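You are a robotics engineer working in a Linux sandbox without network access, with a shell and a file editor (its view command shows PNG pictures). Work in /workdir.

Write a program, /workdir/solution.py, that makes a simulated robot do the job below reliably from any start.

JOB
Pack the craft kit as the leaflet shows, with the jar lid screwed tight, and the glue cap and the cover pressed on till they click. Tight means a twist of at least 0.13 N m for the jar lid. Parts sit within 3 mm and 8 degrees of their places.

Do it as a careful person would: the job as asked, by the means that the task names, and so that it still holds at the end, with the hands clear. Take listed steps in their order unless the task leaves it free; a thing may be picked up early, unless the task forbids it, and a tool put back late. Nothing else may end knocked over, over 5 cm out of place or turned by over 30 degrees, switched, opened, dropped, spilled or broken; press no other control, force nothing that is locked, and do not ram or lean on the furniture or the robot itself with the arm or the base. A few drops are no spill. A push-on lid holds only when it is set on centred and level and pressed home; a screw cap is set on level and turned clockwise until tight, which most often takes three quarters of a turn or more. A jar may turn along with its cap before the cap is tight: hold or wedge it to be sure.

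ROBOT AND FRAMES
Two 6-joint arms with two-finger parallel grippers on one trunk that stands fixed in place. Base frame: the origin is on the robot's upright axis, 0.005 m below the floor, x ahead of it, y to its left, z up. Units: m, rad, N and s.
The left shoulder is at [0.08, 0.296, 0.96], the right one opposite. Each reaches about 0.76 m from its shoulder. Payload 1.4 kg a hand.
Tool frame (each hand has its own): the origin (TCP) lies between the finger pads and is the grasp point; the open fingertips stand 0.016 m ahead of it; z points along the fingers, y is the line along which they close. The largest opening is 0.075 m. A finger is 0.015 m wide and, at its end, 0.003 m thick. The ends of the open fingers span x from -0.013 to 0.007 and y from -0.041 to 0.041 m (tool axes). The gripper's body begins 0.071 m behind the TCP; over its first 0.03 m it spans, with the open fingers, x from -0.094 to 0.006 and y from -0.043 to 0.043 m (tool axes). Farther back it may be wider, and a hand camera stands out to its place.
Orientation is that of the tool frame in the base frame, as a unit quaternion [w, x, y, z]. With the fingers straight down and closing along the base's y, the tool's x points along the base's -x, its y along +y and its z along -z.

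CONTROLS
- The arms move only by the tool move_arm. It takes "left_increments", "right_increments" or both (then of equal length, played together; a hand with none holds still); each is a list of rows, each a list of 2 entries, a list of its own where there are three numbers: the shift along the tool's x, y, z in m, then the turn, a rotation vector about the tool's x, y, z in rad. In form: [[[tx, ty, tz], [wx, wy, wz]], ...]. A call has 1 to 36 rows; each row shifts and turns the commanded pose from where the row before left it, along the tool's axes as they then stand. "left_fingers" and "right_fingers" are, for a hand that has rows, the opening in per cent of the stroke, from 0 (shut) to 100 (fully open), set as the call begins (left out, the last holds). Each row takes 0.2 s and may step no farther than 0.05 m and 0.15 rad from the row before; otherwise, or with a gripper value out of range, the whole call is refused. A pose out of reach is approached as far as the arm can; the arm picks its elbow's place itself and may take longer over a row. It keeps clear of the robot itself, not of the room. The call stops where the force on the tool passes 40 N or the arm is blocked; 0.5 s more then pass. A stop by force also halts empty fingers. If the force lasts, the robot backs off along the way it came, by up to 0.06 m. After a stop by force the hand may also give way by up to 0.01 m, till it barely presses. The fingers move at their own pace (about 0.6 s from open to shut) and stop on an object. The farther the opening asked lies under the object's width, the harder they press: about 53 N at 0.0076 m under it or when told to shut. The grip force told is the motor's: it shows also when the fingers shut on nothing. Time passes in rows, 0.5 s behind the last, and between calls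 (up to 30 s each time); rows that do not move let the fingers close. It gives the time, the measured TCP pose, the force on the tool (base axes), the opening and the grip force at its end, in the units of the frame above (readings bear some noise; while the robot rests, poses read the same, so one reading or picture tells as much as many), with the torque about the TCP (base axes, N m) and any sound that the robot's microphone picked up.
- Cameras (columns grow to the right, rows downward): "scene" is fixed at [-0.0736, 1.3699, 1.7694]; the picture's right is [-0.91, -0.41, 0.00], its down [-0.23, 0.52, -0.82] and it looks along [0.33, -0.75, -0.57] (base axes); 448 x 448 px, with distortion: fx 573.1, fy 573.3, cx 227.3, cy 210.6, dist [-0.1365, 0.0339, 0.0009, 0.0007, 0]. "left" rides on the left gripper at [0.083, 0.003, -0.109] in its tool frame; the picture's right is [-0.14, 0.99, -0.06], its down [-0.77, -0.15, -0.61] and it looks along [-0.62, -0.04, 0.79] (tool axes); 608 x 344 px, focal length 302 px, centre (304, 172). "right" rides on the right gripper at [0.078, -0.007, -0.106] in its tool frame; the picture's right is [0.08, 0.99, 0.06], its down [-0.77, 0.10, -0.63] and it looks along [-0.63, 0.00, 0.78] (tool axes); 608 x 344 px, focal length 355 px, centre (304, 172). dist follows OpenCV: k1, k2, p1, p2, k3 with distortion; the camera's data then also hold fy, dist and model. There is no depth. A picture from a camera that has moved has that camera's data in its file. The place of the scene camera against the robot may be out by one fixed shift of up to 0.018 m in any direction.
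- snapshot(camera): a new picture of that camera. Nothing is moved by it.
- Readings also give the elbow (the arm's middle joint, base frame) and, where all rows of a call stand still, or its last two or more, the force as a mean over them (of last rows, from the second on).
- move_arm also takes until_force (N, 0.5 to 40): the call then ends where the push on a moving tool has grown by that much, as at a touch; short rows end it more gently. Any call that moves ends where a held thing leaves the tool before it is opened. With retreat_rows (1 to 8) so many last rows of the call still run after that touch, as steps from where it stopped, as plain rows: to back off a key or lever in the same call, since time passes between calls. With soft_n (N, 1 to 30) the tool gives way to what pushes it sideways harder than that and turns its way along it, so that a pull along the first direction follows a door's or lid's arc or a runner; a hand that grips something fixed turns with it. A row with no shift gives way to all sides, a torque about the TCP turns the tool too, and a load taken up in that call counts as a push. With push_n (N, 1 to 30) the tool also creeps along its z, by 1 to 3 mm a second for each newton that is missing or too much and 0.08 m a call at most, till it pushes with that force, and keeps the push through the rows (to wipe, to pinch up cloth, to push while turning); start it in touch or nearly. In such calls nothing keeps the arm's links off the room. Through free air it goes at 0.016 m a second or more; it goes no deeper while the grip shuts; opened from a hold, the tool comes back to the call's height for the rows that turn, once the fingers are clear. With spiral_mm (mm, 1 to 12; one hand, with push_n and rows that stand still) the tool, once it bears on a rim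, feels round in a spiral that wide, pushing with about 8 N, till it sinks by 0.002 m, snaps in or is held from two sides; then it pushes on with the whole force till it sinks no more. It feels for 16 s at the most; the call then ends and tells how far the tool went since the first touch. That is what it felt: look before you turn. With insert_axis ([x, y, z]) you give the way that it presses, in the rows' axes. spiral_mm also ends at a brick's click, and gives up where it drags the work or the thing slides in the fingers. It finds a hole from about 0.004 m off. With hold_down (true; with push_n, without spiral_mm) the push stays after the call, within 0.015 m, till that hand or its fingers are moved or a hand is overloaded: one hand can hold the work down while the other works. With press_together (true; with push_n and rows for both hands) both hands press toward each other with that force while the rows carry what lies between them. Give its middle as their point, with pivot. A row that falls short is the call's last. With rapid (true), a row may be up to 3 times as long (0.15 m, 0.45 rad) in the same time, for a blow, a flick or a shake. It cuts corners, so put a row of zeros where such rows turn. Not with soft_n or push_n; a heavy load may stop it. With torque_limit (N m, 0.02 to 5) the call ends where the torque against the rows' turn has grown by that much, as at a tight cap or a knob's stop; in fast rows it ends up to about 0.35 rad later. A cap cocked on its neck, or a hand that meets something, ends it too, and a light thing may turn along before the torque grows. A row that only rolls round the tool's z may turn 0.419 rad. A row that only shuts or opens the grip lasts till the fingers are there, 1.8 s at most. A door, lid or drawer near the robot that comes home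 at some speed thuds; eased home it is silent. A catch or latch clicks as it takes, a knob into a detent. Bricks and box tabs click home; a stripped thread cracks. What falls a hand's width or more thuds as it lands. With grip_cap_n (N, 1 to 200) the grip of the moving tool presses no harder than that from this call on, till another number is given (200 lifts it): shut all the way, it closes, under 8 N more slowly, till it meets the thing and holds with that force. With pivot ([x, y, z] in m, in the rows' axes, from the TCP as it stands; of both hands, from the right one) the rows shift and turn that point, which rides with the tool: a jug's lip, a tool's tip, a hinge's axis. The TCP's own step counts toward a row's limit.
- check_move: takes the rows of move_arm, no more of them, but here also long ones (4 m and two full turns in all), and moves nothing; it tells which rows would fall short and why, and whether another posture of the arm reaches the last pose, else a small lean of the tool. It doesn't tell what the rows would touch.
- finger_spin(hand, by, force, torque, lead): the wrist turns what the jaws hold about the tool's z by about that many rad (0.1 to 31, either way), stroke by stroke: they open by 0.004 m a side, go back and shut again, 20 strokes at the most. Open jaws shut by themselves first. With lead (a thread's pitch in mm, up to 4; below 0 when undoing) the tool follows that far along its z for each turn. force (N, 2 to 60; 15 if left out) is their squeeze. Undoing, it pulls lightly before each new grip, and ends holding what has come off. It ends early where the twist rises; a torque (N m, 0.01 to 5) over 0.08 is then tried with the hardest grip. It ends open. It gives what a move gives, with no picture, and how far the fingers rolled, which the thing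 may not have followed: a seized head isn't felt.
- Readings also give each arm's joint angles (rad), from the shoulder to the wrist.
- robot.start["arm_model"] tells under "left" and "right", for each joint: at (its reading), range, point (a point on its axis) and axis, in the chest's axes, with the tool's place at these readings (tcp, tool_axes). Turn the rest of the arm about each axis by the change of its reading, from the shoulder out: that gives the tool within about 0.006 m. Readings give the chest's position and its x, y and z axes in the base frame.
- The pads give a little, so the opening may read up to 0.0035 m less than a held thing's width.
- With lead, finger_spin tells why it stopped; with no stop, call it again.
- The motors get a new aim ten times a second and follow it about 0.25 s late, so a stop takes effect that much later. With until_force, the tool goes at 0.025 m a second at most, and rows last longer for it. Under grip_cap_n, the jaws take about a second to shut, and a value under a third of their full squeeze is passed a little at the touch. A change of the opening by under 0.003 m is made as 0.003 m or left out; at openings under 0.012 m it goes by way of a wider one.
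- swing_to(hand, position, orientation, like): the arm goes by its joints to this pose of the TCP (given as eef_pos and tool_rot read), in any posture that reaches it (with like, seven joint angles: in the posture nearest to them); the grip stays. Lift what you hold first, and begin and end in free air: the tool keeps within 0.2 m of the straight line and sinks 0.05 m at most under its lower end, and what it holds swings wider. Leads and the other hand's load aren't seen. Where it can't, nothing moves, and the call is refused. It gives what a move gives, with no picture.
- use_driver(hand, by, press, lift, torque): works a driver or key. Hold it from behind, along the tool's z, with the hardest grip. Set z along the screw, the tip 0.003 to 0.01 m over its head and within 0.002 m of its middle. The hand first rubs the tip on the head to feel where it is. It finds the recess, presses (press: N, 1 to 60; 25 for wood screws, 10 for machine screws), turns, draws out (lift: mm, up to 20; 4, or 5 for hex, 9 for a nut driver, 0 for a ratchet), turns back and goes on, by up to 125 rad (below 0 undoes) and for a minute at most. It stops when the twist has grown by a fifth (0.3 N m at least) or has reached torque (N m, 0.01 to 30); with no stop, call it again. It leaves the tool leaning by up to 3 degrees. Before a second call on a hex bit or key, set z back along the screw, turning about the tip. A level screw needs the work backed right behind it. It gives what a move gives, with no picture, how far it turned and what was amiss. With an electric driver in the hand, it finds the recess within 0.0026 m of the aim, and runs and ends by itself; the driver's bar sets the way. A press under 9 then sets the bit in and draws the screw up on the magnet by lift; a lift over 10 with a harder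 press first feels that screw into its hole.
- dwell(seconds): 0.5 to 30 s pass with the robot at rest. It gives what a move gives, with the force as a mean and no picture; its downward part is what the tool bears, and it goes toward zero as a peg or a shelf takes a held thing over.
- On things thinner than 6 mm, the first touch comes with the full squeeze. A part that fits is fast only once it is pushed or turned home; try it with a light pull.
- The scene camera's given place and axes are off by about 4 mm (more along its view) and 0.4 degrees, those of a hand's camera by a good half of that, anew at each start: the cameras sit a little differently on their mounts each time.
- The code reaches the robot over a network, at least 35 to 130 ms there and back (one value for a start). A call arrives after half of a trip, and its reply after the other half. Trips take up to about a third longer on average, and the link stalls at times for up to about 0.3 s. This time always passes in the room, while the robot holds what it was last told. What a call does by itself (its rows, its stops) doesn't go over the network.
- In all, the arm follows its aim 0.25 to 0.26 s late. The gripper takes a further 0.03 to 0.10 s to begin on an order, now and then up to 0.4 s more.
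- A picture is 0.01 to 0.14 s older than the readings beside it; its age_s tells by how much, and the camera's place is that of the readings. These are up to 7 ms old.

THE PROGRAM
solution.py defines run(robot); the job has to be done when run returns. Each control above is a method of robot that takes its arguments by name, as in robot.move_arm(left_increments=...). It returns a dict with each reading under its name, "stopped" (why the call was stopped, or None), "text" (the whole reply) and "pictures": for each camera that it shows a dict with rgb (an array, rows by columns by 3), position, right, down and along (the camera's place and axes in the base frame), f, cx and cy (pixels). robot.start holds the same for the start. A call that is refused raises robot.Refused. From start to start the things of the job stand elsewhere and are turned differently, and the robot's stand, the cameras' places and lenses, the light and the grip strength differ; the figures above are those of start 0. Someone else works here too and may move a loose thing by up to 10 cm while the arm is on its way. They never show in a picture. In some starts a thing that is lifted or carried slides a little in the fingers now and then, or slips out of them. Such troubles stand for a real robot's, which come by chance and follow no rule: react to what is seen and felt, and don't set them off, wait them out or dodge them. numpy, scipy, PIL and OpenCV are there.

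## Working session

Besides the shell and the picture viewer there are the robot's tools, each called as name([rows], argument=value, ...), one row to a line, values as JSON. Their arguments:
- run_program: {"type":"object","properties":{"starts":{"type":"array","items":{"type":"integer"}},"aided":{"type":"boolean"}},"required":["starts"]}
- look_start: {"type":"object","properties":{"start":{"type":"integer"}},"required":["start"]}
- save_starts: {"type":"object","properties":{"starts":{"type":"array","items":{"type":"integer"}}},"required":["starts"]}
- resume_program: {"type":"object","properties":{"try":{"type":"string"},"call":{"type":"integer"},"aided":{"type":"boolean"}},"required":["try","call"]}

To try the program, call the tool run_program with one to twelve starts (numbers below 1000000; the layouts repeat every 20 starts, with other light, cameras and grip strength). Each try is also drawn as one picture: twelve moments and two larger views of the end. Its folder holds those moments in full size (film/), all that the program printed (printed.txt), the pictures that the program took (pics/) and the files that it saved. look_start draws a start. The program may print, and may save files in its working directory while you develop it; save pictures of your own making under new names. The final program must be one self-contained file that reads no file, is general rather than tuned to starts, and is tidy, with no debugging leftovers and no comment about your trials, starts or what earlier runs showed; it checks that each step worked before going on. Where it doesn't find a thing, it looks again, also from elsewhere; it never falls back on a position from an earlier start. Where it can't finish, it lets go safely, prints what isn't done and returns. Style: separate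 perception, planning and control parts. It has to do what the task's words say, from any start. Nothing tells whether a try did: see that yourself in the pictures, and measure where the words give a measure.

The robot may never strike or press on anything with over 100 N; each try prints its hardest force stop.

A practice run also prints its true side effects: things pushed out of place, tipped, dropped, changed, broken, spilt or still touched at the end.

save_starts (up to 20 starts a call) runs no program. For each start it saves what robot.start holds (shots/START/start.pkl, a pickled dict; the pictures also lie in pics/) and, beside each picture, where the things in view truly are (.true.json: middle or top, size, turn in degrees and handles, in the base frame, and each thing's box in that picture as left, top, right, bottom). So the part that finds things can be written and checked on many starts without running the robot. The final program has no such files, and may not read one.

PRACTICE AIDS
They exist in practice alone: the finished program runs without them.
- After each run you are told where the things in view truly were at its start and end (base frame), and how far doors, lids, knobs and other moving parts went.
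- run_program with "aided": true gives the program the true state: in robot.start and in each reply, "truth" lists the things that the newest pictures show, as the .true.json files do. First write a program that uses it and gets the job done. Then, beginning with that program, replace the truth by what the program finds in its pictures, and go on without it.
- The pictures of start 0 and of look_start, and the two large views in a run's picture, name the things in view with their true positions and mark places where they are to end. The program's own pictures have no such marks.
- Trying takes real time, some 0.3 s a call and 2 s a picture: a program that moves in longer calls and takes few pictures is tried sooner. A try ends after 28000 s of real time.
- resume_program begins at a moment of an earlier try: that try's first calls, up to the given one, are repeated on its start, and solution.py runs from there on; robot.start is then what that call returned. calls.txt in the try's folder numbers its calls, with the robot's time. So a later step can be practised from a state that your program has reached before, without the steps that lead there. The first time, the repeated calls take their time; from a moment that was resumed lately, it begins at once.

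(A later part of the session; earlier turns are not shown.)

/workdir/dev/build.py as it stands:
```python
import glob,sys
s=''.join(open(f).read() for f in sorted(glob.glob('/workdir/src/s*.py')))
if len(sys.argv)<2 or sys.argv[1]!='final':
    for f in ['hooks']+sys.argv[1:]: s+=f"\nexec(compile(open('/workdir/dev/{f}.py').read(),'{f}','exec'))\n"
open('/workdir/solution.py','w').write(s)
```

```bash
cd /workdir && cat src/s0_common.py src/s4_find.py
```

```text
"""Packs the craft kit: the parts into the base, the glue cap and the jar lid on, the cover on.

Perception fits edge models of the parts to the hand cameras' pictures and calibrates the arms on the base.
Planning chooses the next move for the first part in the leaflet's order that isn't done.
Control carries that move out, checks it by sight, touch and sound, and backs out of it if it fails.
"""
import collections
import functools
import itertools
import re
from typing import NamedTuple

import cv2
import numpy as np
from scipy.spatial import ConvexHull

# ======================================================================================
# Geometry
# ======================================================================================

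MM = 0.001
UP = np.array([0.0, 0.0, 1.0])
HANDS = ("left", "right")
FULL_OPENING = 0.075
TIP = 0.016


def rot(vector):
    return cv2.Rodrigues(np.array(vector, float))[0]


def rotvec(matrix):
    sine = np.array([matrix[2, 1] - matrix[1, 2], matrix[0, 2] - matrix[2, 0], matrix[1, 0] - matrix[0, 1]]) / 2
    return unit(sine) * np.arctan2(norm(sine), (np.trace(matrix[:3, :3]) - 1) / 2)


def frame(origin=(0, 0, 0), axes=np.eye(3)):
    pose = np.eye(4)
    pose[:3, :3], pose[:3, 3] = axes, origin
    return pose


def upright(x, y, z, yaw=0.0):
    return frame((x, y, z), rot(UP * yaw))


def inverse(pose):
    return frame(-pose[:3, 3] @ pose[:3, :3], pose[:3, :3].T)


def apply(pose, points):
    return np.asarray(points) @ pose[:3, :3].T + pose[:3, 3]


def shifted(pose, shift):
    return frame(pose[:3, 3] + shift, pose[:3, :3])


def nudged(pose, twist):
    """The pose after a shift and a turn about its own origin, both in outer axes."""
    return frame(pose[:3, 3] + twist[:3], rot(twist[3:]) @ pose[:3, :3])


def twist_between(start, end):
    return np.r_[end[:3, 3] - start[:3, 3], rotvec(end[:3, :3] @ start[:3, :3].T)]


def yaw_of(pose):
    return np.arctan2(pose[1, 0], pose[0, 0])


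def level(pose):
    return upright(*pose[:3, 3], yaw_of(pose))


def tilt_of(pose):
    return np.arccos(np.clip(pose[2, 2], -1, 1))


def wrap(angle, period=2 * np.pi):
    return (angle + period / 2) % period - period / 2


def norm(vectors):
    return np.linalg.norm(vectors, axis=-1)


def unit(vectors):
    return vectors / (norm(vectors)[..., None] + 1e-12)


def outline_distance(x, y, length, width, radius):
    """Signed distance to a rectangle with round corners that lies about the origin."""
    a, b = np.abs(x) - length / 2 + radius, np.abs(y) - width / 2 + radius
    return np.hypot(np.maximum(a, 0), np.maximum(b, 0)) + np.minimum(np.maximum(a, b), 0) - radius


def tool_reading(readings, hand):
    w, *vector = readings[hand + "_tool_rot"]
    vector = np.array(vector)
    return frame(readings[hand + "_eef_pos"], rot(unit(vector) * 2 * np.arctan2(norm(vector), w)))


# ======================================================================================
# Arm kinematics. Joints: yaw, shoulder, elbow, wrist pitch, wrist side, roll.
# ======================================================================================

INWARD = {"left": -1, "right": 1}
ROOT = {hand: np.array([0.06, -0.3 * INWARD[hand], 0.96]) for hand in HANDS}
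SHOULDER, UPPER_ARM, FOREARM, WRIST, HAND, TCP_OFFSET, ELBOW_ZERO = 0.02, 0.264, 0.2522, 0.0739, 0.1664, 0.044, 0.24
JOINT_LIMITS = np.array([[-1.6, -1.2, 0.12, -1.52, -1.45, -2.03], [1.6, 2.0, 2.7, 1.52, 1.45, 2.03]])
JOINT_STIFFNESS = np.array([250, 380, 300, 25, 20, 9])


def turns(axis, angles):
    """Rotation matrices about the x, y or z axis (0, 1, 2) for an array of angles."""
    i, j = (axis + 1) % 3, (axis + 2) % 3
    result = np.zeros(np.shape(angles) + (3, 3))
    result[..., axis, axis] = 1
    result[..., i, i] = result[..., j, j] = np.cos(angles)
    result[..., j, i], result[..., i, j] = np.sin(angles), -np.sin(angles)
    return result


def frames(origins, axes):
    poses = np.zeros(np.broadcast_shapes(np.shape(origins)[:-1], axes.shape[:-2]) + (4, 4))
    poses[..., :3, :3], poses[..., :3, 3], poses[..., 3, 3] = axes, origins, 1
    return poses


def forward(hand, joints):
    """Tool poses, and the places of shoulder, elbow and both wrist joints, for an array of postures."""
    yaw, shoulder, elbow, pitch, side, roll = np.moveaxis(joints, -1, 0)
    heading, pitch = turns(2, yaw), shoulder + elbow + ELBOW_ZERO + pitch
    chain = [ROOT[hand] + SHOULDER * heading[..., 0]]
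    for length, angle in ((UPPER_ARM, shoulder), (FOREARM, shoulder + elbow), (WRIST, pitch)):
        chain.append(chain[-1] + length * (heading @ turns(1, angle))[..., 2])
    axes = heading @ turns(1, pitch) @ turns(0, -side) @ turns(2, roll)
    return frames(chain[-1] + axes @ [TCP_OFFSET, 0, HAND], axes), np.stack(chain, -2)


def limited(joints, least_elbow=JOINT_LIMITS[0, 2]):
    """The nearest postures within the joints' limits; an arm that is too straight draws back along its length."""
    bend = np.maximum(least_elbow - joints[..., 2:3], 0)
    return np.clip(joints + bend * [0, -0.5, 1, -0.5, 0, 0], *JOINT_LIMITS)


def give(hand, joints):
    """How far each joint's aim has to lie beyond its reading for the tool to press straight down with 1 N."""
    heights = forward(hand, joints[..., None, :] + 1e-4 * np.eye(7, 6))[0][..., 2, 3]
    return (heights[..., 6:] - heights[..., :6]) / 1e-4 / JOINT_STIFFNESS


def backward(hand, poses):
    """Postures for an array of tool poses; out of reach the elbow comes out straight."""
    wrist = poses[..., :3, 3] - poses[..., :3, :3] @ [TCP_OFFSET, 0, HAND] - ROOT[hand]
    yaw = np.arctan2(wrist[..., 1], wrist[..., 0])
    axes = turns(2, -yaw) @ poses[..., :3, :3]
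    side = np.arcsin(np.clip(axes[..., 1, 2], -1, 1))
    pitch = np.arctan2(axes[..., 0, 2], axes[..., 2, 2]) % (2 * np.pi)
    out, up = norm(wrist[..., :2]) - SHOULDER - WRIST * np.sin(pitch), wrist[..., 2] - WRIST * np.cos(pitch)
    elbow = np.arccos(np.clip((out**2 + up**2 - UPPER_ARM**2 - FOREARM**2) / (2 * UPPER_ARM * FOREARM), -1, 1))
    shoulder = np.arctan2(out, up) - np.arctan2(FOREARM * np.sin(elbow), UPPER_ARM + FOREARM * np.cos(elbow))
    rest = turns(0, side) @ turns(1, -pitch) @ axes
    roll = np.arctan2(rest[..., 1, 0], rest[..., 0, 0])
    return np.stack([yaw, shoulder, elbow, pitch - shoulder - elbow - ELBOW_ZERO, side, roll], -1)


# Leeway for a part's pose, by where it is: standard deviations of three shifts (m) and three turns (rad).
ON_TABLE = [0.005, 0.005, 0.0012, 0.004, 0.004, 0.1]
ASKEW = [0.005, 0.005, 0.004, 0.08, 0.08, 0.1]
FIRM_IN_HAND = [0.003, 0.0005, 0.003, 0.0001, 0.003, 0.0001]
SLID_IN_HAND = [0.004, 0.0005, 0.004, 0.0001, 0.1, 0.0001]
COVER_SWAY = np.array([0, 0, 0, 0.01, 0, 0.015])
IN_SEAT = [0.001, 0.001, 0.003, 0.06, 0.06, 0.03]
LEVEL_IN_SEAT = [0.0008, 0.0008, 0.0002, 0.002, 0.002, 0.02]

WORK_AREA = np.array([[0.1, -0.7], [0.9, 0.7]])


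def table_grid(area, step, z):
    x, y = np.meshgrid(*(np.arange(low, high, step) for low, high in area.T), indexing="ij")
    return np.stack([x, y, z + 0 * x], -1)


def around(place):
    return place[:2] + np.array([[-0.15], [0.15]])


def posed(points, places, yaws):
    """The points of a part, for each of many places and turns."""
    return places[:, None] + points @ turns(2, -yaws)


def facing(view, places):
    away = view.camera[:3, 3] - places
    return np.arctan2(away[:, 1], away[:, 0])


def colour_score(view, patches, size, places, yaws, mask):
    """From 0 to 1 for each place: whether the patches that show have their colours."""
    score = np.ones(len(places))
    for colour, points in patches:
        pixels = view.pixels(posed(points * size, places, yaws))
        shows = view.within(pixels, mask)
        score *= ((view.likeness(colour, pixels) * shows).sum(1) + 0.06) / (shows.sum(1) + 0.1)
    return score


def best_of(scores, least, count):
    return np.argsort(-scores)[:(scores > least).sum()][:count]


def candidates(view, part, size, table, area, count):
    """The poses on the table at which colours and edges most suggest the part."""
    places = table_grid(area, 0.005 if part is COVER else 0.0025, table).reshape(-1, 3)
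    pixels = view.pixels(places + UP * part.patches[0][1][0, 2] * size)
    busy = cv2.dilate((norm(view.edge_field) > 0.15).astype(np.uint8), np.ones((61, 61), np.uint8)) & view.free
    places = places[view.within(pixels, busy) & (norm(places - view.camera[:3, 3]) < 0.7)]
    yaws = facing(view, places)
    steps = np.arange(0, part.period or 0.01, 0.07 if part is COVER else 0.175)
    keep = best_of(colour_score(view, part.patches[:1], size, places, yaws, view.free), 0.4, 300000 // len(steps))
    places, yaws = np.repeat(places[keep], len(steps), 0), np.tile(steps, len(keep)) if part.period else yaws[keep]
    score = np.ones(len(places))
    for k, patch in enumerate(part.patches[::-1], 1):
        score = score * colour_score(view, [patch], size, places, yaws, view.free)
        keep = best_of(score, 0.15, 40000 if k == len(part.patches) else None)
        places, yaws, score = places[keep], yaws[keep], score[keep]
    marks = part.shape.edges(np.array([0 if part.period else 250, 0, 350.0]))
    marks = marks[::len(marks) // 40 + 1]
    pixels, normals = view.edge_pixels(posed(marks[:, :3] * size, places, yaws), posed(marks[:, 3:6], 0 * places, yaws))
    score = np.sqrt(score) * (sample(view.edge_field, pixels) * doubled(normals)).sum(2).mean(1)
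    poses = []
    while len(poses) < count and score.max(initial=0) > 0.05:
        best = score.argmax()
        poses.append(upright(*places[best], yaws[best]))
        score[norm(places - places[best]) < 0.006] = 0
    return poses


class Sighting(Fit):
    """A fit of a part, scored by its edges and its colours."""

    def __init__(self, view, part, size, guess, leeway=ON_TABLE, hidden_by=(), search=0, axes=np.eye(3), group=None):
        leeway = np.r_[leeway[:5], leeway[5] if part.period else 1e-3]
        super().__init__(view, group or part.shape, size, guess, leeway, hidden_by, search, axes=axes)
        place, eye = self.pose[None, :3, 3], apply(inverse(self.pose), view.camera[:3, 3]) / size
        turn = rot(UP * (0 if part.period else facing(view, place)[0] - yaw_of(self.pose)))
        neighbours = Group(group.members[1:] if group else [])
        base_shows_through = group and part in (ROLL, JAR)
        patches = [(colour, points[neighbours.shows(points @ turn.T, eye)] @ (self.pose[:3, :3] @ turn).T)
                   for colour, points in part.patches[:1 if base_shows_through else None]]
        self.colours = colour_score(view, patches, size, place, np.zeros(1), self.mask)[0]
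        self.score = self.quality * self.colours**0.3


def base_candidates(view, size, table, area=WORK_AREA):
    """Poses in this area at which the base would cover the most teal and the least of anything else."""
    cell = 0.005
    places = table_grid(WORK_AREA, cell, table + 0.012)
    pixels, inside = view.pixels(places), ((places[..., :2] >= area[0]) & (places[..., :2] <= area[1])).all(-1)
    evidence = ((2 * view.likeness("teal", pixels) - 1) * view.within(pixels, view.free)).astype(np.float32)
    offsets, found = table_grid(np.array([[-30, -30], [30.5, 30.5]]) * cell, cell, 0) / size, []
    for yaw in np.arange(0, np.pi, 0.087):
        x, y, _ = np.moveaxis(offsets @ rot(UP * yaw), -1, 0)
        distance = outline_distance(x, y, *BASE.shape.outline)
        score = cv2.filter2D(evidence, -1, (distance < 0) * 1.0)
        score = np.where(inside, score - cv2.filter2D(np.maximum(evidence, 0), -1, (distance > 3) * 1.0), -np.inf)
        found.append((score.max() / (distance < 0).sum(), *places.reshape(-1, 3)[score.argmax(), :2], yaw))
    share, x, y, yaw = max(found)
    return share, [upright(x, y, table, yaw + flip) for flip in (0, np.pi)]


class Scene:
    """Where everything is believed to be."""

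    SEEN = 0.42

    def __init__(self):
        self.calibration = Calibration()
        self.loose = {}
        self.seated = {}
        self.fast = set()
        self.lost = {}
        self.held, self.in_hand = None, None
        self.base_found = False

    @property
    def size(self):
        return self.calibration.size

    def seat(self, part, base=None):
        return (self.calibration.base if base is None else base) @ frame(self.place(part) * self.size)

    def place(self, part):
        """Where the part sits in the base, or is to; cap and lid go where their bottle and jar were seen."""
        under = self.seated.get(CARRIER.get(part), part.seat)
        return self.seated.get(part, np.r_[under[:2], part.seat[2]])

    def in_kit(self, part):
        """The part's shape among what is seated. The base counts the edges of the seated parts as its own."""
        others = [other for other in (BASE, *self.seated) if other not in (part, COVER)]
        return Group([(part.shape, np.zeros(3), 1)] +
                     [(other.shape, self.place(other) - self.place(part), 3 * (part is BASE)) for other in others])

    def poses(self):
        return {BASE: self.calibration.base, **{part: self.seat(part) for part in self.seated}, **self.loose}

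    def stance(self, part):
        """The way in which the part lies about, if it does."""
        return next((stance for stance in part.stances if stance in self.loose), None)

    def missing(self):
        return [part for part in PARTS if not self.stance(part) and part not in self.seated]

    def undone(self):
        return [part for part in PARTS if part not in (self.fast if part in FASTENED else self.seated)]

    def unseat(self, part, pose):
        self.loose[part] = pose
        self.seated.pop(part, None)

    def leave(self, part, pose):
        """Notes that the part is let go at this pose."""
        if part.righted and tilt_of(pose) > np.pi / 4:
            middle = apply(pose, UP * part.shape.height * self.size / 2)
            part, pose = part.righted, pose @ part.righted.shape.laid_over(self.size)
            pose = upright(*middle[:2], self.calibration.table, yaw_of(pose))
        self.loose[part] = pose

    def lose(self, part, pose):
        """Notes that the part has gone from about this pose."""
        self.lost[part.stances[0]] = np.r_[pose[:2, 3], self.calibration.table]
        self.loose.pop(part, None)
        self.seated.pop(part, None)
        self.fast.discard(part)
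        self.held = None if part is self.held else self.held
        self.base_found &= part is not BASE

    def hull(self, part, pose):
        return apply(pose, part.shape.hull * self.size)

    def in_front(self, view, part, pose):
        """Hulls of the opaque things that may hide this one."""
        reach = norm((pose - view.camera)[:2, 3]) + (0.15 if part in (BASE, COVER) else -0.015)
        poses = self.loose if part is BASE or part in self.seated else self.poses()
        poses = {other: at for other, at in poses.items() if norm((at - view.camera)[:2, 3]) < reach}
        if self.held:
            poses[self.held] = view.tool @ self.in_hand
        elif COVER in self.seated:
            poses[COVER] = self.seat(COVER)
        hulls = [apply(at, HANDLE_HULL * self.size) if other is COVER else self.hull(other, at)
                 for other, at in poses.items() if other not in (part, BASE)]
        return [hull for hull in hulls if apply(inverse(view.camera), hull)[:, 2].min() > 0.01]

    def on_base(self, pose):
        return outline_distance(*apply(inverse(self.calibration.base), pose[:3, 3])[:2] / self.size,
                                *BASE.shape.outline) < 0

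    def flat(self, pose):
        """Whether a part at this pose stands on the bare table."""
        return tilt_of(pose) < 0.035 and pose[2, 3] < self.calibration.table + 0.012 and not self.on_base(pose)

    def settled(self, pose):
        return upright(*pose[:2, 3], self.calibration.table, yaw_of(pose)) if self.flat(pose) else pose

    def sight(self, view, part, pose, search, hidden_by=()):
        leeway = np.multiply(ON_TABLE if self.flat(pose) else ASKEW, [1, 1, 1 + 2 * (part is COVER), 1, 1, 1])
        return Sighting(view, part, self.size, pose, leeway, hidden_by, search)

    def find_base(self, views):
        """Finds the base with no idea of where it is, and calibrates the arms on it."""
        calibration, shape, wide = self.calibration, self.in_kit(BASE), [0.02] * 3 + [0.06] * 3
        leads = [(*base_candidates(calibration.place(view), self.size, calibration.table), view) for view in views]
        fits = [Fit(view, shape, self.size, pose, wide, search=16, spread=5)
                for _, poses, view in sorted(leads, key=lambda lead: -lead[0])[:5] for pose in poses]
        fits = [Fit(fit.view, shape, self.size, fit.pose, wide, search=6) for fit in fits]
        best = max(fits, key=lambda fit: fit.quality * min(fit.share / 0.6, 1))
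        if best.quality < 0.58 or best.share < 0.4:
            return
        calibration.loosen_base(0.1, best.pose)
        self.base_found = calibration.see_base(best.view, best)
        for *_, view in sorted(leads, key=lambda lead: -lead[0]):
            if view is not best.view:
                fit = Fit(calibration.place(view), shape, self.size, calibration.base, wide, search=56, spread=5)
                fit = Fit(view, shape, self.size, fit.pose, wide, search=6)
                if fit.share > 0.3 and fit.quality > 0.85 * best.quality:
                    calibration.see_base(view, fit)

    def find_parts(self, views, parts, area=WORK_AREA):
        """Looks for these parts or stances; each part gets the free place and stance that the views agree on most."""
        claims = []
        for part in parts:
            self.loose.pop(part, None)
        for part in parts:
            leads = [self.sight(view, part, pose, 10 * (part is COVER))
                     for view in views for pose in self._guesses(view, part, area)]
            leads = [s for s in leads if s.score > self.SEEN and s.share > 0.4]
            leads.sort(key=lambda s: -s.score * s.share)
            for _ in range(6):
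                if not leads:
                    break
                pose = self.settled(leads[0].pose)
                leads = [s for s in leads if norm((s.pose - pose)[:2, 3]) > 0.008]
                checks = [self.sight(view, part, pose, 6) for view in views]
                doubt = 0.37 if part.righted else 0.35
                claims.append((sum(max(s.score - doubt, -0.15) * s.share**2 for s in checks), part, pose))
        for evidence, part, pose in sorted(claims, key=lambda claim: -claim[0]):
            if evidence > 0.05 and not self.stance(part) and not self._taken(part, pose):
                self.loose[part] = pose

    def _guesses(self, view, part, area):
        """Likely poses on the table; for a part that has been lost, also on the base and askew in its seat."""
        table = self.calibration.table
        poses = [pose for pose in candidates(view, part, self.size, table, area, 3) if not self.on_base(pose)]
        if part.stances[0] in self.lost:
            raised = candidates(view, part, self.size, table + 15 * self.size, area, 3)
            if part is COVER:
                return poses + [Fit(view, HANDLE, self.size, pose, [0.03] * 3 + [0.2] * 3, search=10).pose
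                                for pose in raised]
            poses += filter(self.on_base, raised)
        if part in self.lost:
            poses += [shifted(self.seat(part), UP * part.entry * self.size * share) for share in (0, 0.5, 1)]
        return poses

    def _taken(self, part, pose):
        """Whether another part stands at this pose."""
        return part is not COVER and any(
            outline_distance(*apply(inverse(at), pose[:3, 3])[:2] / self.size, *other.shape.outline) < 2
            for other, at in self.poses().items() if other not in (BASE, CARRIER.get(part)))

    def observe_base(self, view):
        """Follows the base and returns its pose as it appears in this view, or None if it doesn't."""
        calibration, leeway = self.calibration, [0.01, 0.01, 0.003, 0.007, 0.007, 0.04]
        shape = self.in_kit(BASE)
        hidden_by = self.in_front(calibration.place(view), BASE, calibration.base)
        fit = Fit(view, shape, self.size, calibration.base, leeway, hidden_by, search=16)
        if fit.count < (60 if self.held and fit.quality > 0.65 else 120):
            return None
        hazy = self.held is COVER or COVER in self.seated
        if fit.quality < (0.45 if hazy else 0.55):
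            elsewhere = min(base_candidates(view, self.size, calibration.table, around(calibration.base[:3, 3]))[1],
                            key=lambda pose: norm(twist_between(pose, calibration.base)))
            fits = [fit] + [Fit(view, shape, self.size, pose, leeway, hidden_by, search=30, spread=5)
                            for pose in (calibration.base, elsewhere)]
            margins = [fit.quality - (0.43 - 0.06 * hazy if norm((fit.pose - calibration.base)[:3, 3]) < 0.015 else
                                      0.6 if fit.count > 250 else 1) for fit in fits]
            fit, self.base_found = fits[np.argmax(margins)], max(margins) > 0
            if not self.base_found:
                return None
        self.base_found, seen = True, inverse(view.camera) @ fit.pose
        if not calibration.see_base(view, fit, gate=25):
            calibration.loosen_base(0.02, fit.pose)
            calibration.see_base(view, fit)
        return calibration.place(view).camera @ frame(seen[:3, 3] * self.size / fit.size, seen[:3, :3])

    def _sight_held(self, view, guess, leeway, search, group=None, part=None):
        closing = view.tool[:3, 1]
        ahead = unit(np.cross(closing, UP))
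        axes = np.c_[ahead, closing, np.cross(ahead, closing)]
        leeway = leeway + COVER_SWAY * (self.held is COVER)
        return Sighting(view, part or self.held, self.size, guess, leeway, (), search, axes, group)

    def observe_grip(self, view, part, pose, grasp):
        """Measures how a part that hasn't been lifted yet sits in the shut fingers."""
        self.loose.pop(part, None)
        self.held = part
        play = twist_between(inverse(grasp), inverse(view.tool) @ pose) * [1, 0, 1, 0, 1, 0]
        self.in_hand = nudged(inverse(grasp), play)
        sighting = self._sight_held(view, view.tool @ self.in_hand, FIRM_IN_HAND, 20)
        for _ in range(2):
            sighting = self._sight_held(view, sighting.pose, FIRM_IN_HAND, 0)
        if sighting.quality > self.SEEN:
            self.in_hand = inverse(view.tool) @ sighting.pose

    def observe_held(self, view, sunk=False):
        """Follows the part, which may have slid in the fingers; returns whether it was seen there."""
        guess = view.tool @ self.in_hand
        turned, group = turned_like(self.held, guess, self.seat(self.held)), self.in_kit(self.held) if sunk else None
        sight = functools.partial(self._sight_held, view, group=group)
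        best, slid = sight(turned, FIRM_IN_HAND, 0), sight(turned, SLID_IN_HAND, 14)
        if best.quality < max(0.7, slid.quality - 0.04) or slid.departure() > 1.5:
            pads = view.tool @ frame(PAD)
            slides = [shifted(pads @ frame(axes=turns(1, pitch)) @ inverse(pads) @ turned, -UP * drop)
                      for drop in (0, 0.007, 0.014, 0.021)[:1 if sunk else 4] for pitch in (0, -0.18, 0.18, -0.4, 0.4)]
            slid = max((sight(pose, SLID_IN_HAND, 14) for pose in slides),
                       key=lambda s: s.support - 0.3 * norm(twist_between(turned, s.pose)[3:]))
            slid = sight(slid.pose, SLID_IN_HAND, 0)
            unturned = sight(frame(slid.pose[:3, 3], turned[:3, :3]), FIRM_IN_HAND, 0)
            off_colour = slid.colours < 0.2 * best.colours
            merits = [s.support + bonus - 10 * max(norm((s.pose @ inverse(turned) @ pads - pads)[:2, 3]) - 0.005, 0)
                      for s, bonus in ((best, 0.035), (unturned, 0.022), (slid, -0.08 * off_colour))]
            best = (best, unturned, slid)[np.argmax(merits)]
        if best.quality > self.SEEN:
            self.in_hand = inverse(view.tool) @ best.pose @ inverse(turned) @ guess
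        return best.quality > self.SEEN

    def fingertips_over(self, view, part):
        """How far over the foot of the upright part between them the fingertips are."""
        guesses = [level(view.tool @ frame((PAD[0], 0, TIP + height))) for height in np.arange(-0.024, 0.007, 0.006)]
        best = max((self._sight_held(view, guess, FIRM_IN_HAND, 8, part=part) for guess in guesses),
                   key=lambda s: s.support)
        return (inverse(view.tool) @ best.pose)[2, 3] - TIP

    def observe_seated(self, view, part, base):
        """Whether the part is seen in its seat; None if this view can't tell."""
        seat, group = base @ frame(part.seat * self.size), self.in_kit(part)
        hidden_by = self.in_front(view, part, seat)
        free = Sighting(view, part, self.size, seat, IN_SEAT, hidden_by, 12, group=group)
        if free.share < 0.4 or free.count < 25:
            return None
        flush = Sighting(view, part, self.size, seat, LEVEL_IN_SEAT, hidden_by, group=group)
        off = inverse(seat) @ free.pose
        highest = apply(off, part.shape.rim * self.size)[:, 2].max() - 0.0035 * (part is LID and part not in self.fast)
        askew = norm(off[:2, 3]) > 0.0028 or off[2, 3] < -0.0035 or highest > 0.0033 or tilt_of(off) > 0.13
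        close = norm((seat - view.camera)[:3, 3]) < 0.22 and part not in FASTENED
        if askew and close and free.quality > max(flush.quality + 0.035, 0.65):
            self.unseat(part, free.pose)
            return False
        best = flush if askew else free
        if best.quality < max(free.quality - 0.05, self.SEEN) or best.score < (0.14 if best.quality > 0.65 else 0.22):
            return False
        if best.score < 0.33:
            return None
        if part not in FASTENED:
            off = inverse(seat) @ flush.pose
            self.seated[part] = part.seat + np.r_[np.clip(off[:2, 3] / self.size, -0.8, 0.8), 0]
        return True

    def _overlooked(self, part, pose):
        """Whether the part was missed at this place before and turned out to be there, so that it shows faintly."""
        return part.stances[0] in self.lost and norm((self.lost[part.stances[0]] - pose[:3, 3])[:2]) < 0.008

    def _gapes(self, fit):
        """Whether this fit of the lid is close and steep enough to show its mouth, and does."""
        eye = (fit.view.camera - fit.pose)[:3, 3]
        mouth = Fit(fit.view, LID_MOUTH, self.size, fit.pose, [0.0003] * 3 + [0.001] * 3, spread=1.5)
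        return fit.share > 0.9 and norm(eye) < 0.2 and unit(eye)[2] > 0.45 and mouth.quality > 0.55

    def observe_loose(self, view):
        """Follows the loose parts, looks round for those that are gone, and returns the poses of the ones seen."""
        seen, gone = {}, []
        for part, pose in list(self.loose.items()):
            distance = norm(apply(pose, UP * part.shape.height * self.size) - view.camera[:3, 3])
            if distance >= 0.45:
                continue
            fit = self.sight(view, part, pose, 5 // max(distance, 0.14), self.in_front(view, part, pose))
            if part is COVER:
                absent = fit.count > 25 and fit.quality < 0.25
            else:
                absent = fit.share > 0.6 and fit.score < 0.25 and fit.quality < self.SEEN and distance < 0.35
            enough = 0.33 if self._overlooked(part, pose) else 0.51
            if (fit.share > 0.3 or fit.count > 60) and (fit.score > self.SEEN or fit.quality > enough):
                if part is LID and part in self.lost and self._gapes(fit):
                    del self.loose[part]
                    part = part.stances[-1]
                self.loose[part] = self.settled(fit.pose)
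                seen[part] = level(fit.pose) if self.flat(fit.pose) else fit.pose
            elif absent:
                self.lose(part, pose)
                gone.append(part)
        for part in gone:
            self.find_parts([view], [part], around(self.lost[part.stances[0]]))
        return seen | {part: self.loose[part] for part in gone if part in self.loose}
```

```bash
cd /workdir && W=170 dev/summ 064
```

```text
== 064_start275 moves 20 gauges 44 sunk 13
1288:END [] cpu100
== 064_start276 moves 22 gauges 59 sunk 15
1460:END [] cpu103
== 064_start277 moves 18 gauges 51 sunk 13
1131:SETBACK the cover has moved
1238:END [] cpu96
== 064_start278 moves 26 gauges 51 sunk 13
364:SETBACK the grey chalk didn't come along 0
1432:END [] cpu122
== 064_start279 moves 18 gauges 47 sunk 13
1188:END [] cpu91
== 064_start280 moves 32 gauges 47 sunk 13
1484: DOUBT pink chalk False TRUE [0.2 0. ] z[-0.5 14.5] tilt0 yaw0.0
1570:END [] cpu144
== 064_start281 moves 23 gauges 50 sunk 13
1132: DOUBT sticker roll False TRUE [-0.7 -0.5] z[-0.1 18.9] tilt0 yaw-67.0
1171:  !#514 move r n17 t771.7 [ 501.7 -153.9  915.4] F [1.7 0.4 0.9] Mz 0.0 o 0.0  stopped in row 6 (right hand): the held thing left the tool; the commanded pose is now
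1172:SETBACK stopped in row 6 (right hand): the held thing left the tool; the commanded pose is now the measured one
1340:END [] cpu99
== 064_start282 moves 29 gauges 47 sunk 13
229:SETBACK the base has moved
1706:  !#572 move r n10 t886.5 [ 468.1 -268.   793.5] F [ 5.1  0.  15.3] Mz -0.02 o 0.0342 {'torque_limit': 0.22} stops so far: 1, the hardest at 42 N | stopped in row 4 
1707:SETBACK stopped in row 4 (right hand): the force on the tool passed its limit at 42 N (the readings are from after the stop); the commanded pose is now the measured 
1895:END [] cpu116
== 064_start283 moves 27 gauges 55 sunk 14
110:SETBACK the grey chalk isn't where it was
385: DOUBT yellow chalk False TRUE [-30.8   1.1] z[ 0.5 14.5] tilt0 yaw0.0
1509:END [] cpu113
== 064_start284 moves 22 gauges 52 sunk 13
799:  !#275 move r n13 t420.3 [451.5 -88.1 838.6] F [0.5 0.8 0.5] Mz 0.0 o 0.0  stopped in row 5 (right hand): the held thing left the tool; the commanded pose is now the
800:SETBACK stopped in row 5 (right hand): the held thing left the tool; the commanded pose is now the measured one
1565:END [] cpu108
== 064_start285 moves 20 gauges 43 sunk 13
1155:END [] cpu89
== 064_start286 moves 21 gauges 58 sunk 15
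614:SETBACK lost sight of the spool or its seat
1493:END [] cpu114
```

```bash
cd /workdir && python dev/build.py final && python -c "import ast;ast.parse(open('solution.py').read())" && wc solution.py && grep -nE "open\(|exec\(|truth" solution.py; cp solution.py dev/final_065.py; cp -r src dev/src_065
```

```text
  2265  14243 120888 solution.py
```

run_program(starts=[287,288,289,290,291,292,293,294,295,296])

```text
start 287: the program ran to its end; ended at 1028 s after 655 calls; force stops 0; side effects: none; picture: runs/065_start287/film.png
truly, at the start (base frame, m): kit base middle [0.481, 0.108, 0.753], turned 118.0 degrees; chalk pastel middle [0.421, 0.299, 0.741], turned 169.0 degrees; chalk pastel middle [0.624, 0.021, 0.741], turned -36.0 degrees; chalk pastel middle [0.33, 0.29, 0.741], turned 49.0 degrees; glue bottle middle [0.404, -0.096, 0.763], turned -102.0 degrees; glitter jar middle [0.303, 0.053, 0.754], turned -116.0 degrees; yarn spool middle [0.291, 0.179, 0.754], turned -110.0 degrees; sticker roll middle [0.544, 0.351, 0.743], turned -66.0 degrees; stamp block middle [0.558, 0.255, 0.747], turned -150.0 degrees; bottle cap middle [0.534, -0.111, 0.743], turned -7.0 degrees; jar lid middle [0.654, -0.097, 0.739], turned -171.0 degrees; kit cover middle [0.767, -0.321, 0.783], turned 121.0 degrees; saturn ball middle [0.155, 0.466, 0.763], turned -51.0 degrees; jupiter ball middle [0.242, 0.531, 0.768], turned -21.0 degrees
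truly, at the end (base frame, m): kit base middle [0.42, 0.052, 0.753], turned 91.0 degrees; chalk pastel middle [0.448, -0.036, 0.751], turned 91.0 degrees; chalk pastel middle [0.447, -0.004, 0.751], turned -89.0 degrees; chalk pastel middle [0.446, 0.028, 0.751], turned -89.0 degrees; chalk pastel middle [0.445, 0.06, 0.751], turned 91.0 degrees; glue bottle middle [0.384, -0.031, 0.772], turned -94.0 degrees; glitter jar middle [0.381, 0.03, 0.764], turned 144.0 degrees; yarn spool middle [0.38, 0.09, 0.771], turned -111.0 degrees; sticker roll middle [0.419, 0.134, 0.76], turned -111.0 degrees; stamp block middle [0.458, 0.096, 0.756], turned -179.0 degrees; bottle cap middle [0.384, -0.031, 0.797], turned -4.0 degrees; jar lid middle [0.381, 0.03, 0.783], turned -122.0 degrees; kit cover middle [0.42, 0.052, 0.788], turned 91.0 degrees; saturn ball middle [0.155, 0.466, 0.763], turned -51.0 degrees; jupiter ball middle [0.242, 0.531, 0.768], turned -21.0 degrees
the cover didn't come along
the cover isn't where it was
the cover has moved
The kit is packed.

start 288: the program ran to its end; ended at 840 s after 559 calls; force stops 0; side effects: none; picture: runs/065_start288/film.png
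truly, at the start (base frame, m): kit base middle [0.503, -0.023, 0.757], turned 168.0 degrees; chalk pastel middle [0.306, 0.157, 0.744], turned -162.0 degrees; chalk pastel middle [0.567, 0.191, 0.744], turned -142.0 degrees; chalk pastel middle [0.407, -0.262, 0.744], turned -117.0 degrees; chalk pastel middle [0.468, 0.386, 0.744], turned -4.0 degrees; glue bottle middle [0.479, 0.139, 0.767], turned -164.0 degrees; glitter jar middle [0.319, -0.105, 0.758], turned -11.0 degrees; yarn spool middle [0.572, 0.082, 0.758], turned 97.0 degrees; sticker roll middle [0.668, 0.281, 0.747], turned 55.0 degrees; stamp block middle [0.309, 0.048, 0.75], turned -71.0 degrees; bottle cap middle [0.4, -0.306, 0.747], turned -30.0 degrees; jar lid middle [0.632, 0.2, 0.742], turned -96.0 degrees; kit cover middle [0.596, -0.358, 0.788], turned 131.0 degrees; venus ball middle [0.395, 0.639, 0.762], turned -116.0 degrees; saturn ball middle [0.459, 0.648, 0.766], turned -122.0 degrees; neptune ball middle [0.372, 0.715, 0.765], turned -61.0 degrees
truly, at the end (base frame, m): kit base middle [0.45, -0.031, 0.757], turned 155.0 degrees; chalk pastel middle [0.544, -0.044, 0.754], turned 155.0 degrees; chalk pastel middle [0.514, -0.031, 0.754], turned 155.0 degrees; chalk pastel middle [0.484, -0.017, 0.754], turned -25.0 degrees; chalk pastel middle [0.454, -0.005, 0.754], turned 155.0 degrees; glue bottle middle [0.51, -0.101, 0.777], turned 169.0 degrees; glitter jar middle [0.453, -0.075, 0.768], turned -20.0 degrees; yarn spool middle [0.397, -0.05, 0.775], turned 73.0 degrees; sticker roll middle [0.374, 0.005, 0.764], turned 18.0 degrees; stamp block middle [0.426, 0.024, 0.76], turned -115.0 degrees; bottle cap middle [0.51, -0.101, 0.802], turned -9.0 degrees; jar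 lid middle [0.453, -0.075, 0.787], turned 162.0 degrees; kit cover middle [0.45, -0.031, 0.793], turned 156.0 degrees
the stamp has moved
the jar lid has moved
The kit is packed.

start 289: the program ran to its end; ended at 1000 s after 661 calls; force stops 0; side effects: none; picture: runs/065_start289/film.png
truly, at the start (base frame, m): kit base middle [0.566, 0.092, 0.755], turned -93.0 degrees; chalk pastel middle [0.46, -0.1, 0.742], turned -180.0 degrees; chalk pastel middle [0.509, 0.262, 0.742], turned 179.0 degrees; chalk pastel middle [0.35, -0.044, 0.742], turned -72.0 degrees; chalk pastel middle [0.703, 0.172, 0.742], turned -157.0 degrees; glue bottle middle [0.458, 0.108, 0.764], turned -84.0 degrees; glitter jar middle [0.475, 0.315, 0.756], turned 70.0 degrees; yarn spool middle [0.452, 0.198, 0.755], turned -25.0 degrees; sticker roll middle [0.692, 0.349, 0.745], turned 176.0 degrees; stamp block middle [0.437, -0.017, 0.748], turned 172.0 degrees; bottle cap middle [0.371, 0.459, 0.745], turned 105.0 degrees; jar lid middle [0.593, 0.482, 0.74], turned -100.0 degrees; kit cover middle [0.605, -0.267, 0.785], turned 137.0 degrees; venus ball middle [0.376, 0.731, 0.76], turned -51.0 degrees; saturn ball middle [0.435, 0.71, 0.764], turned -67.0 degrees; neptune ball middle [0.343, 0.783, 0.763], turned -48.0 degrees
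truly, at the end (base frame, m): kit base middle [0.388, 0.056, 0.755], turned -91.0 degrees; chalk pastel middle [0.364, 0.146, 0.752], turned -91.0 degrees; chalk pastel middle [0.363, 0.113, 0.752], turned 89.0 degrees; chalk pastel middle [0.363, 0.081, 0.752], turned -91.0 degrees; chalk pastel middle [0.363, 0.049, 0.752], turned 89.0 degrees; glue bottle middle [0.428, 0.139, 0.774], turned -77.0 degrees; glitter jar middle [0.428, 0.077, 0.766], turned -20.0 degrees; yarn spool middle [0.427, 0.016, 0.772], turned -47.0 degrees; sticker roll middle [0.387, -0.026, 0.761], turned 78.0 degrees; stamp block middle [0.349, 0.013, 0.758], turned 89.0 degrees; bottle cap middle [0.428, 0.139, 0.799], turned 78.0 degrees; jar lid middle [0.428, 0.077, 0.785], turned 75.0 degrees; kit cover middle [0.388, 0.056, 0.79], turned -90.0 degrees
The kit is packed.

start 290: the program ran to its end; ended at 867 s after 591 calls; force stops 0; side effects: none; picture: runs/065_start290/film.png
truly, at the start (base frame, m): kit base middle [0.517, -0.05, 0.762], turned -91.0 degrees; chalk pastel middle [0.369, -0.134, 0.75], turned 132.0 degrees; chalk pastel middle [0.333, -0.265, 0.75], turned -46.0 degrees; chalk pastel middle [0.486, 0.182, 0.75], turned 173.0 degrees; chalk pastel middle [0.635, -0.148, 0.75], turned -28.0 degrees; glue bottle middle [0.386, -0.432, 0.772], turned 36.0 degrees; glitter jar middle [0.646, -0.056, 0.763], turned -103.0 degrees; yarn spool middle [0.406, 0.261, 0.763], turned -49.0 degrees; sticker roll middle [0.357, -0.062, 0.752], turned 43.0 degrees; stamp block middle [0.417, 0.079, 0.756], turned 46.0 degrees; bottle cap middle [0.431, -0.273, 0.752], turned 143.0 degrees; jar lid middle [0.343, 0.035, 0.748], turned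 124.0 degrees; kit cover middle [0.623, -0.411, 0.792], turned -122.0 degrees
truly, at the end (base frame, m): kit base middle [0.462, -0.274, 0.762], turned -105.0 degrees; chalk pastel middle [0.459, -0.182, 0.76], turned 75.0 degrees; chalk pastel middle [0.451, -0.213, 0.76], turned -105.0 degrees; chalk pastel middle [0.444, -0.244, 0.76], turned 75.0 degrees; chalk pastel middle [0.436, -0.274, 0.76], turned -105.0 degrees; glue bottle middle [0.52, -0.205, 0.781], turned 80.0 degrees; glitter jar middle [0.504, -0.264, 0.773], turned 176.0 degrees; yarn spool middle [0.49, -0.322, 0.779], turned -112.0 degrees; sticker roll middle [0.441, -0.352, 0.769], turned -79.0 degrees; stamp block middle [0.414, -0.306, 0.765], turned -15.0 degrees; bottle cap middle [0.52, -0.205, 0.806], turned 148.0 degrees; jar lid middle [0.504, -0.264, 0.792], turned -137.0 degrees; kit cover middle [0.462, -0.274, 0.797], turned -105.0 degrees; venus ball middle [0.453, 0.546, 0.768], turned -85.0 degrees
the glue cap has moved
The kit is packed.

start 291: the program ran to its end; ended at 938 s after 602 calls; force stops 0; side effects: none; picture: runs/065_start291/film.png
truly, at the start (base frame, m): kit base middle [0.492, -0.108, 0.758], turned -96.0 degrees; chalk pastel middle [0.581, 0.105, 0.745], turned -8.0 degrees; chalk pastel middle [0.68, -0.034, 0.745], turned 81.0 degrees; chalk pastel middle [0.409, 0.105, 0.745], turned -175.0 degrees; chalk pastel middle [0.343, -0.44, 0.745], turned 157.0 degrees; glue bottle middle [0.488, 0.13, 0.767], turned 30.0 degrees; glitter jar middle [0.527, -0.304, 0.759], turned 40.0 degrees; yarn spool middle [0.501, 0.228, 0.758], turned 24.0 degrees; sticker roll middle [0.328, -0.007, 0.747], turned 90.0 degrees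; stamp block middle [0.336, 0.084, 0.751], turned 148.0 degrees; bottle cap middle [0.618, 0.213, 0.747], turned -84.0 degrees; jar lid middle [0.347, -0.193, 0.743], turned 52.0 degrees; kit cover middle [0.532, -0.473, 0.788], turned 169.0 degrees; venus ball middle [0.408, 0.556, 0.763], turned -89.0 degrees; saturn ball middle [0.484, 0.511, 0.767], turned -90.0 degrees; neptune ball middle [0.423, 0.615, 0.765], turned -95.0 degrees
truly, at the end (base frame, m): kit base middle [0.412, -0.111, 0.758], turned -108.0 degrees; chalk pastel middle [0.417, -0.016, 0.755], turned -108.0 degrees; chalk pastel middle [0.407, -0.048, 0.755], turned 72.0 degrees; chalk pastel middle [0.396, -0.079, 0.755], turned -108.0 degrees; chalk pastel middle [0.386, -0.11, 0.755], turned -108.0 degrees; glue bottle middle [0.477, -0.043, 0.777], turned 13.0 degrees; glitter jar middle [0.456, -0.102, 0.769], turned -14.0 degrees; yarn spool middle [0.438, -0.161, 0.775], turned 4.0 degrees; sticker roll middle [0.385, -0.189, 0.764], turned -21.0 degrees; stamp block middle [0.361, -0.142, 0.761], turned 72.0 degrees; bottle cap middle [0.477, -0.043, 0.803], turned -122.0 degrees; jar lid middle [0.456, -0.102, 0.788], turned -95.0 degrees; kit cover middle [0.412, -0.111, 0.793], turned -108.0 degrees; venus ball middle [0.408, 0.556, 0.763], turned -89.0 degrees; saturn ball middle [0.484, 0.511, 0.767], turned -90.0 degrees
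the glitter jar has moved
the arm doesn't reach
The kit is packed.

start 292: the program ran to its end; ended at 758 s after 508 calls; force stops 0; side effects: none; picture: runs/065_start292/film.png
truly, at the start (base frame, m): kit base middle [0.462, -0.081, 0.768], turned -94.0 degrees; chalk pastel middle [0.323, -0.347, 0.756], turned -103.0 degrees; chalk pastel middle [0.313, -0.594, 0.756], turned 42.0 degrees; chalk pastel middle [0.597, -0.132, 0.756], turned 115.0 degrees; chalk pastel middle [0.474, -0.285, 0.756], turned 84.0 degrees; glue bottle middle [0.611, -0.296, 0.777], turned 109.0 degrees; glitter jar middle [0.338, -0.213, 0.769], turned 169.0 degrees; yarn spool middle [0.305, -0.437, 0.768], turned 131.0 degrees; sticker roll middle [0.613, 0.052, 0.758], turned -138.0 degrees; stamp block middle [0.302, 0.038, 0.761], turned 143.0 degrees; bottle cap middle [0.342, -0.046, 0.758], turned -63.0 degrees; jar lid middle [0.408, 0.195, 0.754], turned 53.0 degrees; kit cover middle [0.497, -0.453, 0.796], turned -110.0 degrees
truly, at the end (base frame, m): kit base middle [0.38, -0.089, 0.768], turned -106.0 degrees; chalk pastel middle [0.38, 0.0, 0.765], turned -106.0 degrees; chalk pastel middle [0.372, -0.03, 0.765], turned 74.0 degrees; chalk pastel middle [0.363, -0.059, 0.765], turned 74.0 degrees; chalk pastel middle [0.355, -0.088, 0.765], turned 74.0 degrees; glue bottle middle [0.438, -0.023, 0.786], turned 159.0 degrees; glitter jar middle [0.421, -0.079, 0.778], turned 97.0 degrees; yarn spool middle [0.406, -0.135, 0.784], turned -173.0 degrees; sticker roll middle [0.357, -0.163, 0.774], turned 173.0 degrees; stamp block middle [0.332, -0.12, 0.77], turned 164.0 degrees; bottle cap middle [0.438, -0.023, 0.81], turned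 -67.0 degrees; jar lid middle [0.421, -0.079, 0.796], turned 40.0 degrees; kit cover middle [0.38, -0.089, 0.801], turned 74.0 degrees; neptune ball middle [0.472, 0.448, 0.776], turned -129.0 degrees; saturn ball middle [0.537, 0.405, 0.778], turned -120.0 degrees
The kit is packed.

start 293: the program ran to its end; ended at 786 s after 512 calls; force stops 0; side effects: none; picture: runs/065_start293/film.png
truly, at the start (base frame, m): kit base middle [0.538, -0.159, 0.767], turned -89.0 degrees; chalk pastel middle [0.374, 0.12, 0.755], turned -151.0 degrees; chalk pastel middle [0.339, 0.187, 0.755], turned 169.0 degrees; chalk pastel middle [0.601, 0.073, 0.755], turned -99.0 degrees; chalk pastel middle [0.271, 0.03, 0.755], turned -94.0 degrees; glue bottle middle [0.499, 0.077, 0.776], turned 171.0 degrees; glitter jar middle [0.669, -0.013, 0.768], turned -9.0 degrees; yarn spool middle [0.219, -0.343, 0.767], turned -147.0 degrees; sticker roll middle [0.366, -0.042, 0.757], turned 152.0 degrees; stamp block middle [0.31, -0.182, 0.761], turned 3.0 degrees; bottle cap middle [0.392, -0.172, 0.757], turned -6.0 degrees; jar lid middle [0.22, -0.449, 0.753], turned 52.0 degrees; kit cover middle [0.461, -0.484, 0.795], turned -27.0 degrees; venus ball middle [0.308, 0.426, 0.773], turned -122.0 degrees; saturn ball middle [0.379, 0.384, 0.777], turned -82.0 degrees; neptune ball middle [0.343, 0.524, 0.776], turned -95.0 degrees
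truly, at the end (base frame, m): kit base middle [0.418, -0.18, 0.767], turned -77.0 degrees; chalk pastel middle [0.375, -0.103, 0.764], turned -77.0 degrees; chalk pastel middle [0.382, -0.133, 0.764], turned 103.0 degrees; chalk pastel middle [0.389, -0.162, 0.764], turned -77.0 degrees; chalk pastel middle [0.396, -0.192, 0.764], turned -76.0 degrees; glue bottle middle [0.435, -0.095, 0.785], turned 144.0 degrees; glitter jar middle [0.449, -0.152, 0.777], turned -92.0 degrees; yarn spool middle [0.463, -0.208, 0.783], turned -117.0 degrees; sticker roll middle [0.435, -0.255, 0.773], turned 19.0 degrees; stamp block middle [0.392, -0.229, 0.77], turned 13.0 degrees; bottle cap middle [0.435, -0.095, 0.809], turned 7.0 degrees; jar lid middle [0.449, -0.152, 0.795], turned -101.0 degrees; kit cover middle [0.418, -0.18, 0.8], turned 104.0 degrees; saturn ball middle [0.379, 0.384, 0.777], turned -82.0 degrees; jupiter ball middle [0.462, 0.394, 0.783], turned -110.0 degrees; earth ball middle [0.485, 0.464, 0.774], turned -91.0 degrees
The kit is packed.

start 294: the program ran to its end; ended at 890 s after 573 calls; force stops 0; side effects: none; picture: runs/065_start294/film.png
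truly, at the start (base frame, m): kit base middle [0.523, 0.056, 0.764], turned -79.0 degrees; chalk pastel middle [0.697, 0.106, 0.751], turned 3.0 degrees; chalk pastel middle [0.486, -0.156, 0.751], turned -30.0 degrees; chalk pastel middle [0.671, 0.267, 0.751], turned 14.0 degrees; chalk pastel middle [0.443, 0.333, 0.751], turned -59.0 degrees; glue bottle middle [0.365, 0.337, 0.773], turned -33.0 degrees; glitter jar middle [0.482, 0.202, 0.765], turned -79.0 degrees; yarn spool middle [0.385, 0.199, 0.764], turned -137.0 degrees; sticker roll middle [0.546, 0.275, 0.753], turned -34.0 degrees; stamp block middle [0.503, -0.348, 0.757], turned -153.0 degrees; bottle cap middle [0.373, 0.103, 0.753], turned -172.0 degrees; jar lid middle [0.713, 0.019, 0.749], turned -48.0 degrees; kit cover middle [0.684, -0.294, 0.793], turned -69.0 degrees
truly, at the end (base frame, m): kit base middle [0.41, 0.032, 0.764], turned -71.0 degrees; chalk pastel middle [0.355, 0.108, 0.761], turned 109.0 degrees; chalk pastel middle [0.366, 0.078, 0.761], turned -71.0 degrees; chalk pastel middle [0.377, 0.047, 0.761], turned -71.0 degrees; chalk pastel middle [0.389, 0.017, 0.761], turned -71.0 degrees; glue bottle middle [0.419, 0.123, 0.783], turned -21.0 degrees; glitter jar middle [0.439, 0.066, 0.774], turned -88.0 degrees; yarn spool middle [0.46, 0.008, 0.781], turned -131.0 degrees; sticker roll middle [0.437, -0.045, 0.77], turned -85.0 degrees; stamp block middle [0.388, -0.022, 0.767], turned -161.0 degrees; bottle cap middle [0.419, 0.123, 0.808], turned -162.0 degrees; jar lid middle [0.439, 0.066, 0.793], turned -106.0 degrees; kit cover middle [0.41, 0.032, 0.798], turned 110.0 degrees
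The kit is packed.

start 295: the program ran to its end; ended at 865 s after 573 calls; force stops 0; side effects: none; picture: runs/065_start295/film.png
truly, at the start (base frame, m): kit base middle [0.473, -0.04, 0.763], turned -86.0 degrees; chalk pastel middle [0.429, 0.267, 0.751], turned 172.0 degrees; chalk pastel middle [0.662, 0.132, 0.751], turned -119.0 degrees; chalk pastel middle [0.586, 0.252, 0.751], turned -133.0 degrees; chalk pastel middle [0.658, 0.336, 0.751], turned -97.0 degrees; glue bottle middle [0.294, -0.264, 0.773], turned 129.0 degrees; glitter jar middle [0.604, 0.084, 0.764], turned 111.0 degrees; yarn spool middle [0.605, -0.008, 0.764], turned -65.0 degrees; sticker roll middle [0.361, 0.267, 0.753], turned 143.0 degrees; stamp block middle [0.295, -0.306, 0.757], turned -86.0 degrees; bottle cap middle [0.524, 0.323, 0.753], turned 45.0 degrees; jar lid middle [0.293, -0.078, 0.749], turned -137.0 degrees; kit cover middle [0.465, -0.301, 0.793], turned 177.0 degrees; venus ball middle [0.409, 0.604, 0.769], turned -54.0 degrees; saturn ball middle [0.463, 0.637, 0.773], turned -40.0 degrees; neptune ball middle [0.395, 0.689, 0.771], turned -64.0 degrees
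truly, at the end (base frame, m): kit base middle [0.403, 0.027, 0.763], turned -75.0 degrees; chalk pastel middle [0.355, 0.106, 0.76], turned 105.0 degrees; chalk pastel middle [0.363, 0.075, 0.76], turned -75.0 degrees; chalk pastel middle [0.372, 0.045, 0.76], turned -75.0 degrees; chalk pastel middle [0.381, 0.014, 0.76], turned -75.0 degrees; glue bottle middle [0.419, 0.116, 0.782], turned 109.0 degrees; glitter jar middle [0.435, 0.058, 0.774], turned 97.0 degrees; yarn spool middle [0.451, -0.001, 0.78], turned -79.0 degrees; sticker roll middle [0.423, -0.051, 0.77], turned 74.0 degrees; stamp block middle [0.377, -0.024, 0.766], turned -165.0 degrees; bottle cap middle [0.419, 0.116, 0.807], turned 24.0 degrees; jar lid middle [0.435, 0.058, 0.793], turned 34.0 degrees; kit cover middle [0.403, 0.027, 0.798], turned -75.0 degrees
the hand doesn't get to its place
The kit is packed.

start 296: the program ran to its end; ended at 806 s after 543 calls; force stops 0; side effects: none; picture: runs/065_start296/film.png
truly, at the start (base frame, m): kit base middle [0.433, 0.037, 0.769], turned 22.0 degrees; chalk pastel middle [0.276, 0.16, 0.756], turned 115.0 degrees; chalk pastel middle [0.506, 0.187, 0.756], turned 111.0 degrees; chalk pastel middle [0.31, 0.304, 0.756], turned 148.0 degrees; chalk pastel middle [0.386, 0.297, 0.756], turned -127.0 degrees; glue bottle middle [0.312, -0.402, 0.779], turned 168.0 degrees; glitter jar middle [0.648, -0.001, 0.77], turned -127.0 degrees; yarn spool middle [0.323, -0.188, 0.77], turned -83.0 degrees; sticker roll middle [0.578, 0.22, 0.759], turned -164.0 degrees; stamp block middle [0.661, 0.068, 0.762], turned -120.0 degrees; bottle cap middle [0.614, 0.158, 0.759], turned -15.0 degrees; jar lid middle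 [0.349, -0.244, 0.754], turned -118.0 degrees; kit cover middle [0.501, -0.268, 0.799], turned 156.0 degrees
truly, at the end (base frame, m): kit base middle [0.392, 0.007, 0.769], turned 21.0 degrees; chalk pastel middle [0.317, -0.049, 0.766], turned 21.0 degrees; chalk pastel middle [0.348, -0.038, 0.766], turned 21.0 degrees; chalk pastel middle [0.378, -0.026, 0.766], turned 21.0 degrees; chalk pastel middle [0.408, -0.014, 0.766], turned -159.0 degrees; glue bottle middle [0.3, 0.014, 0.788], turned -162.0 degrees; glitter jar middle [0.358, 0.037, 0.78], turned 159.0 degrees; yarn spool middle [0.415, 0.06, 0.786], turned -91.0 degrees; sticker roll middle [0.47, 0.037, 0.776], turned 163.0 degrees; stamp block middle [0.448, -0.013, 0.772], turned -69.0 degrees; bottle cap middle [0.3, 0.014, 0.813], turned -93.0 degrees; jar lid middle [0.358, 0.037, 0.799], turned 2.0 degrees; kit cover middle [0.392, 0.007, 0.804], turned -159.0 degrees
the cover has moved
The kit is packed.
```

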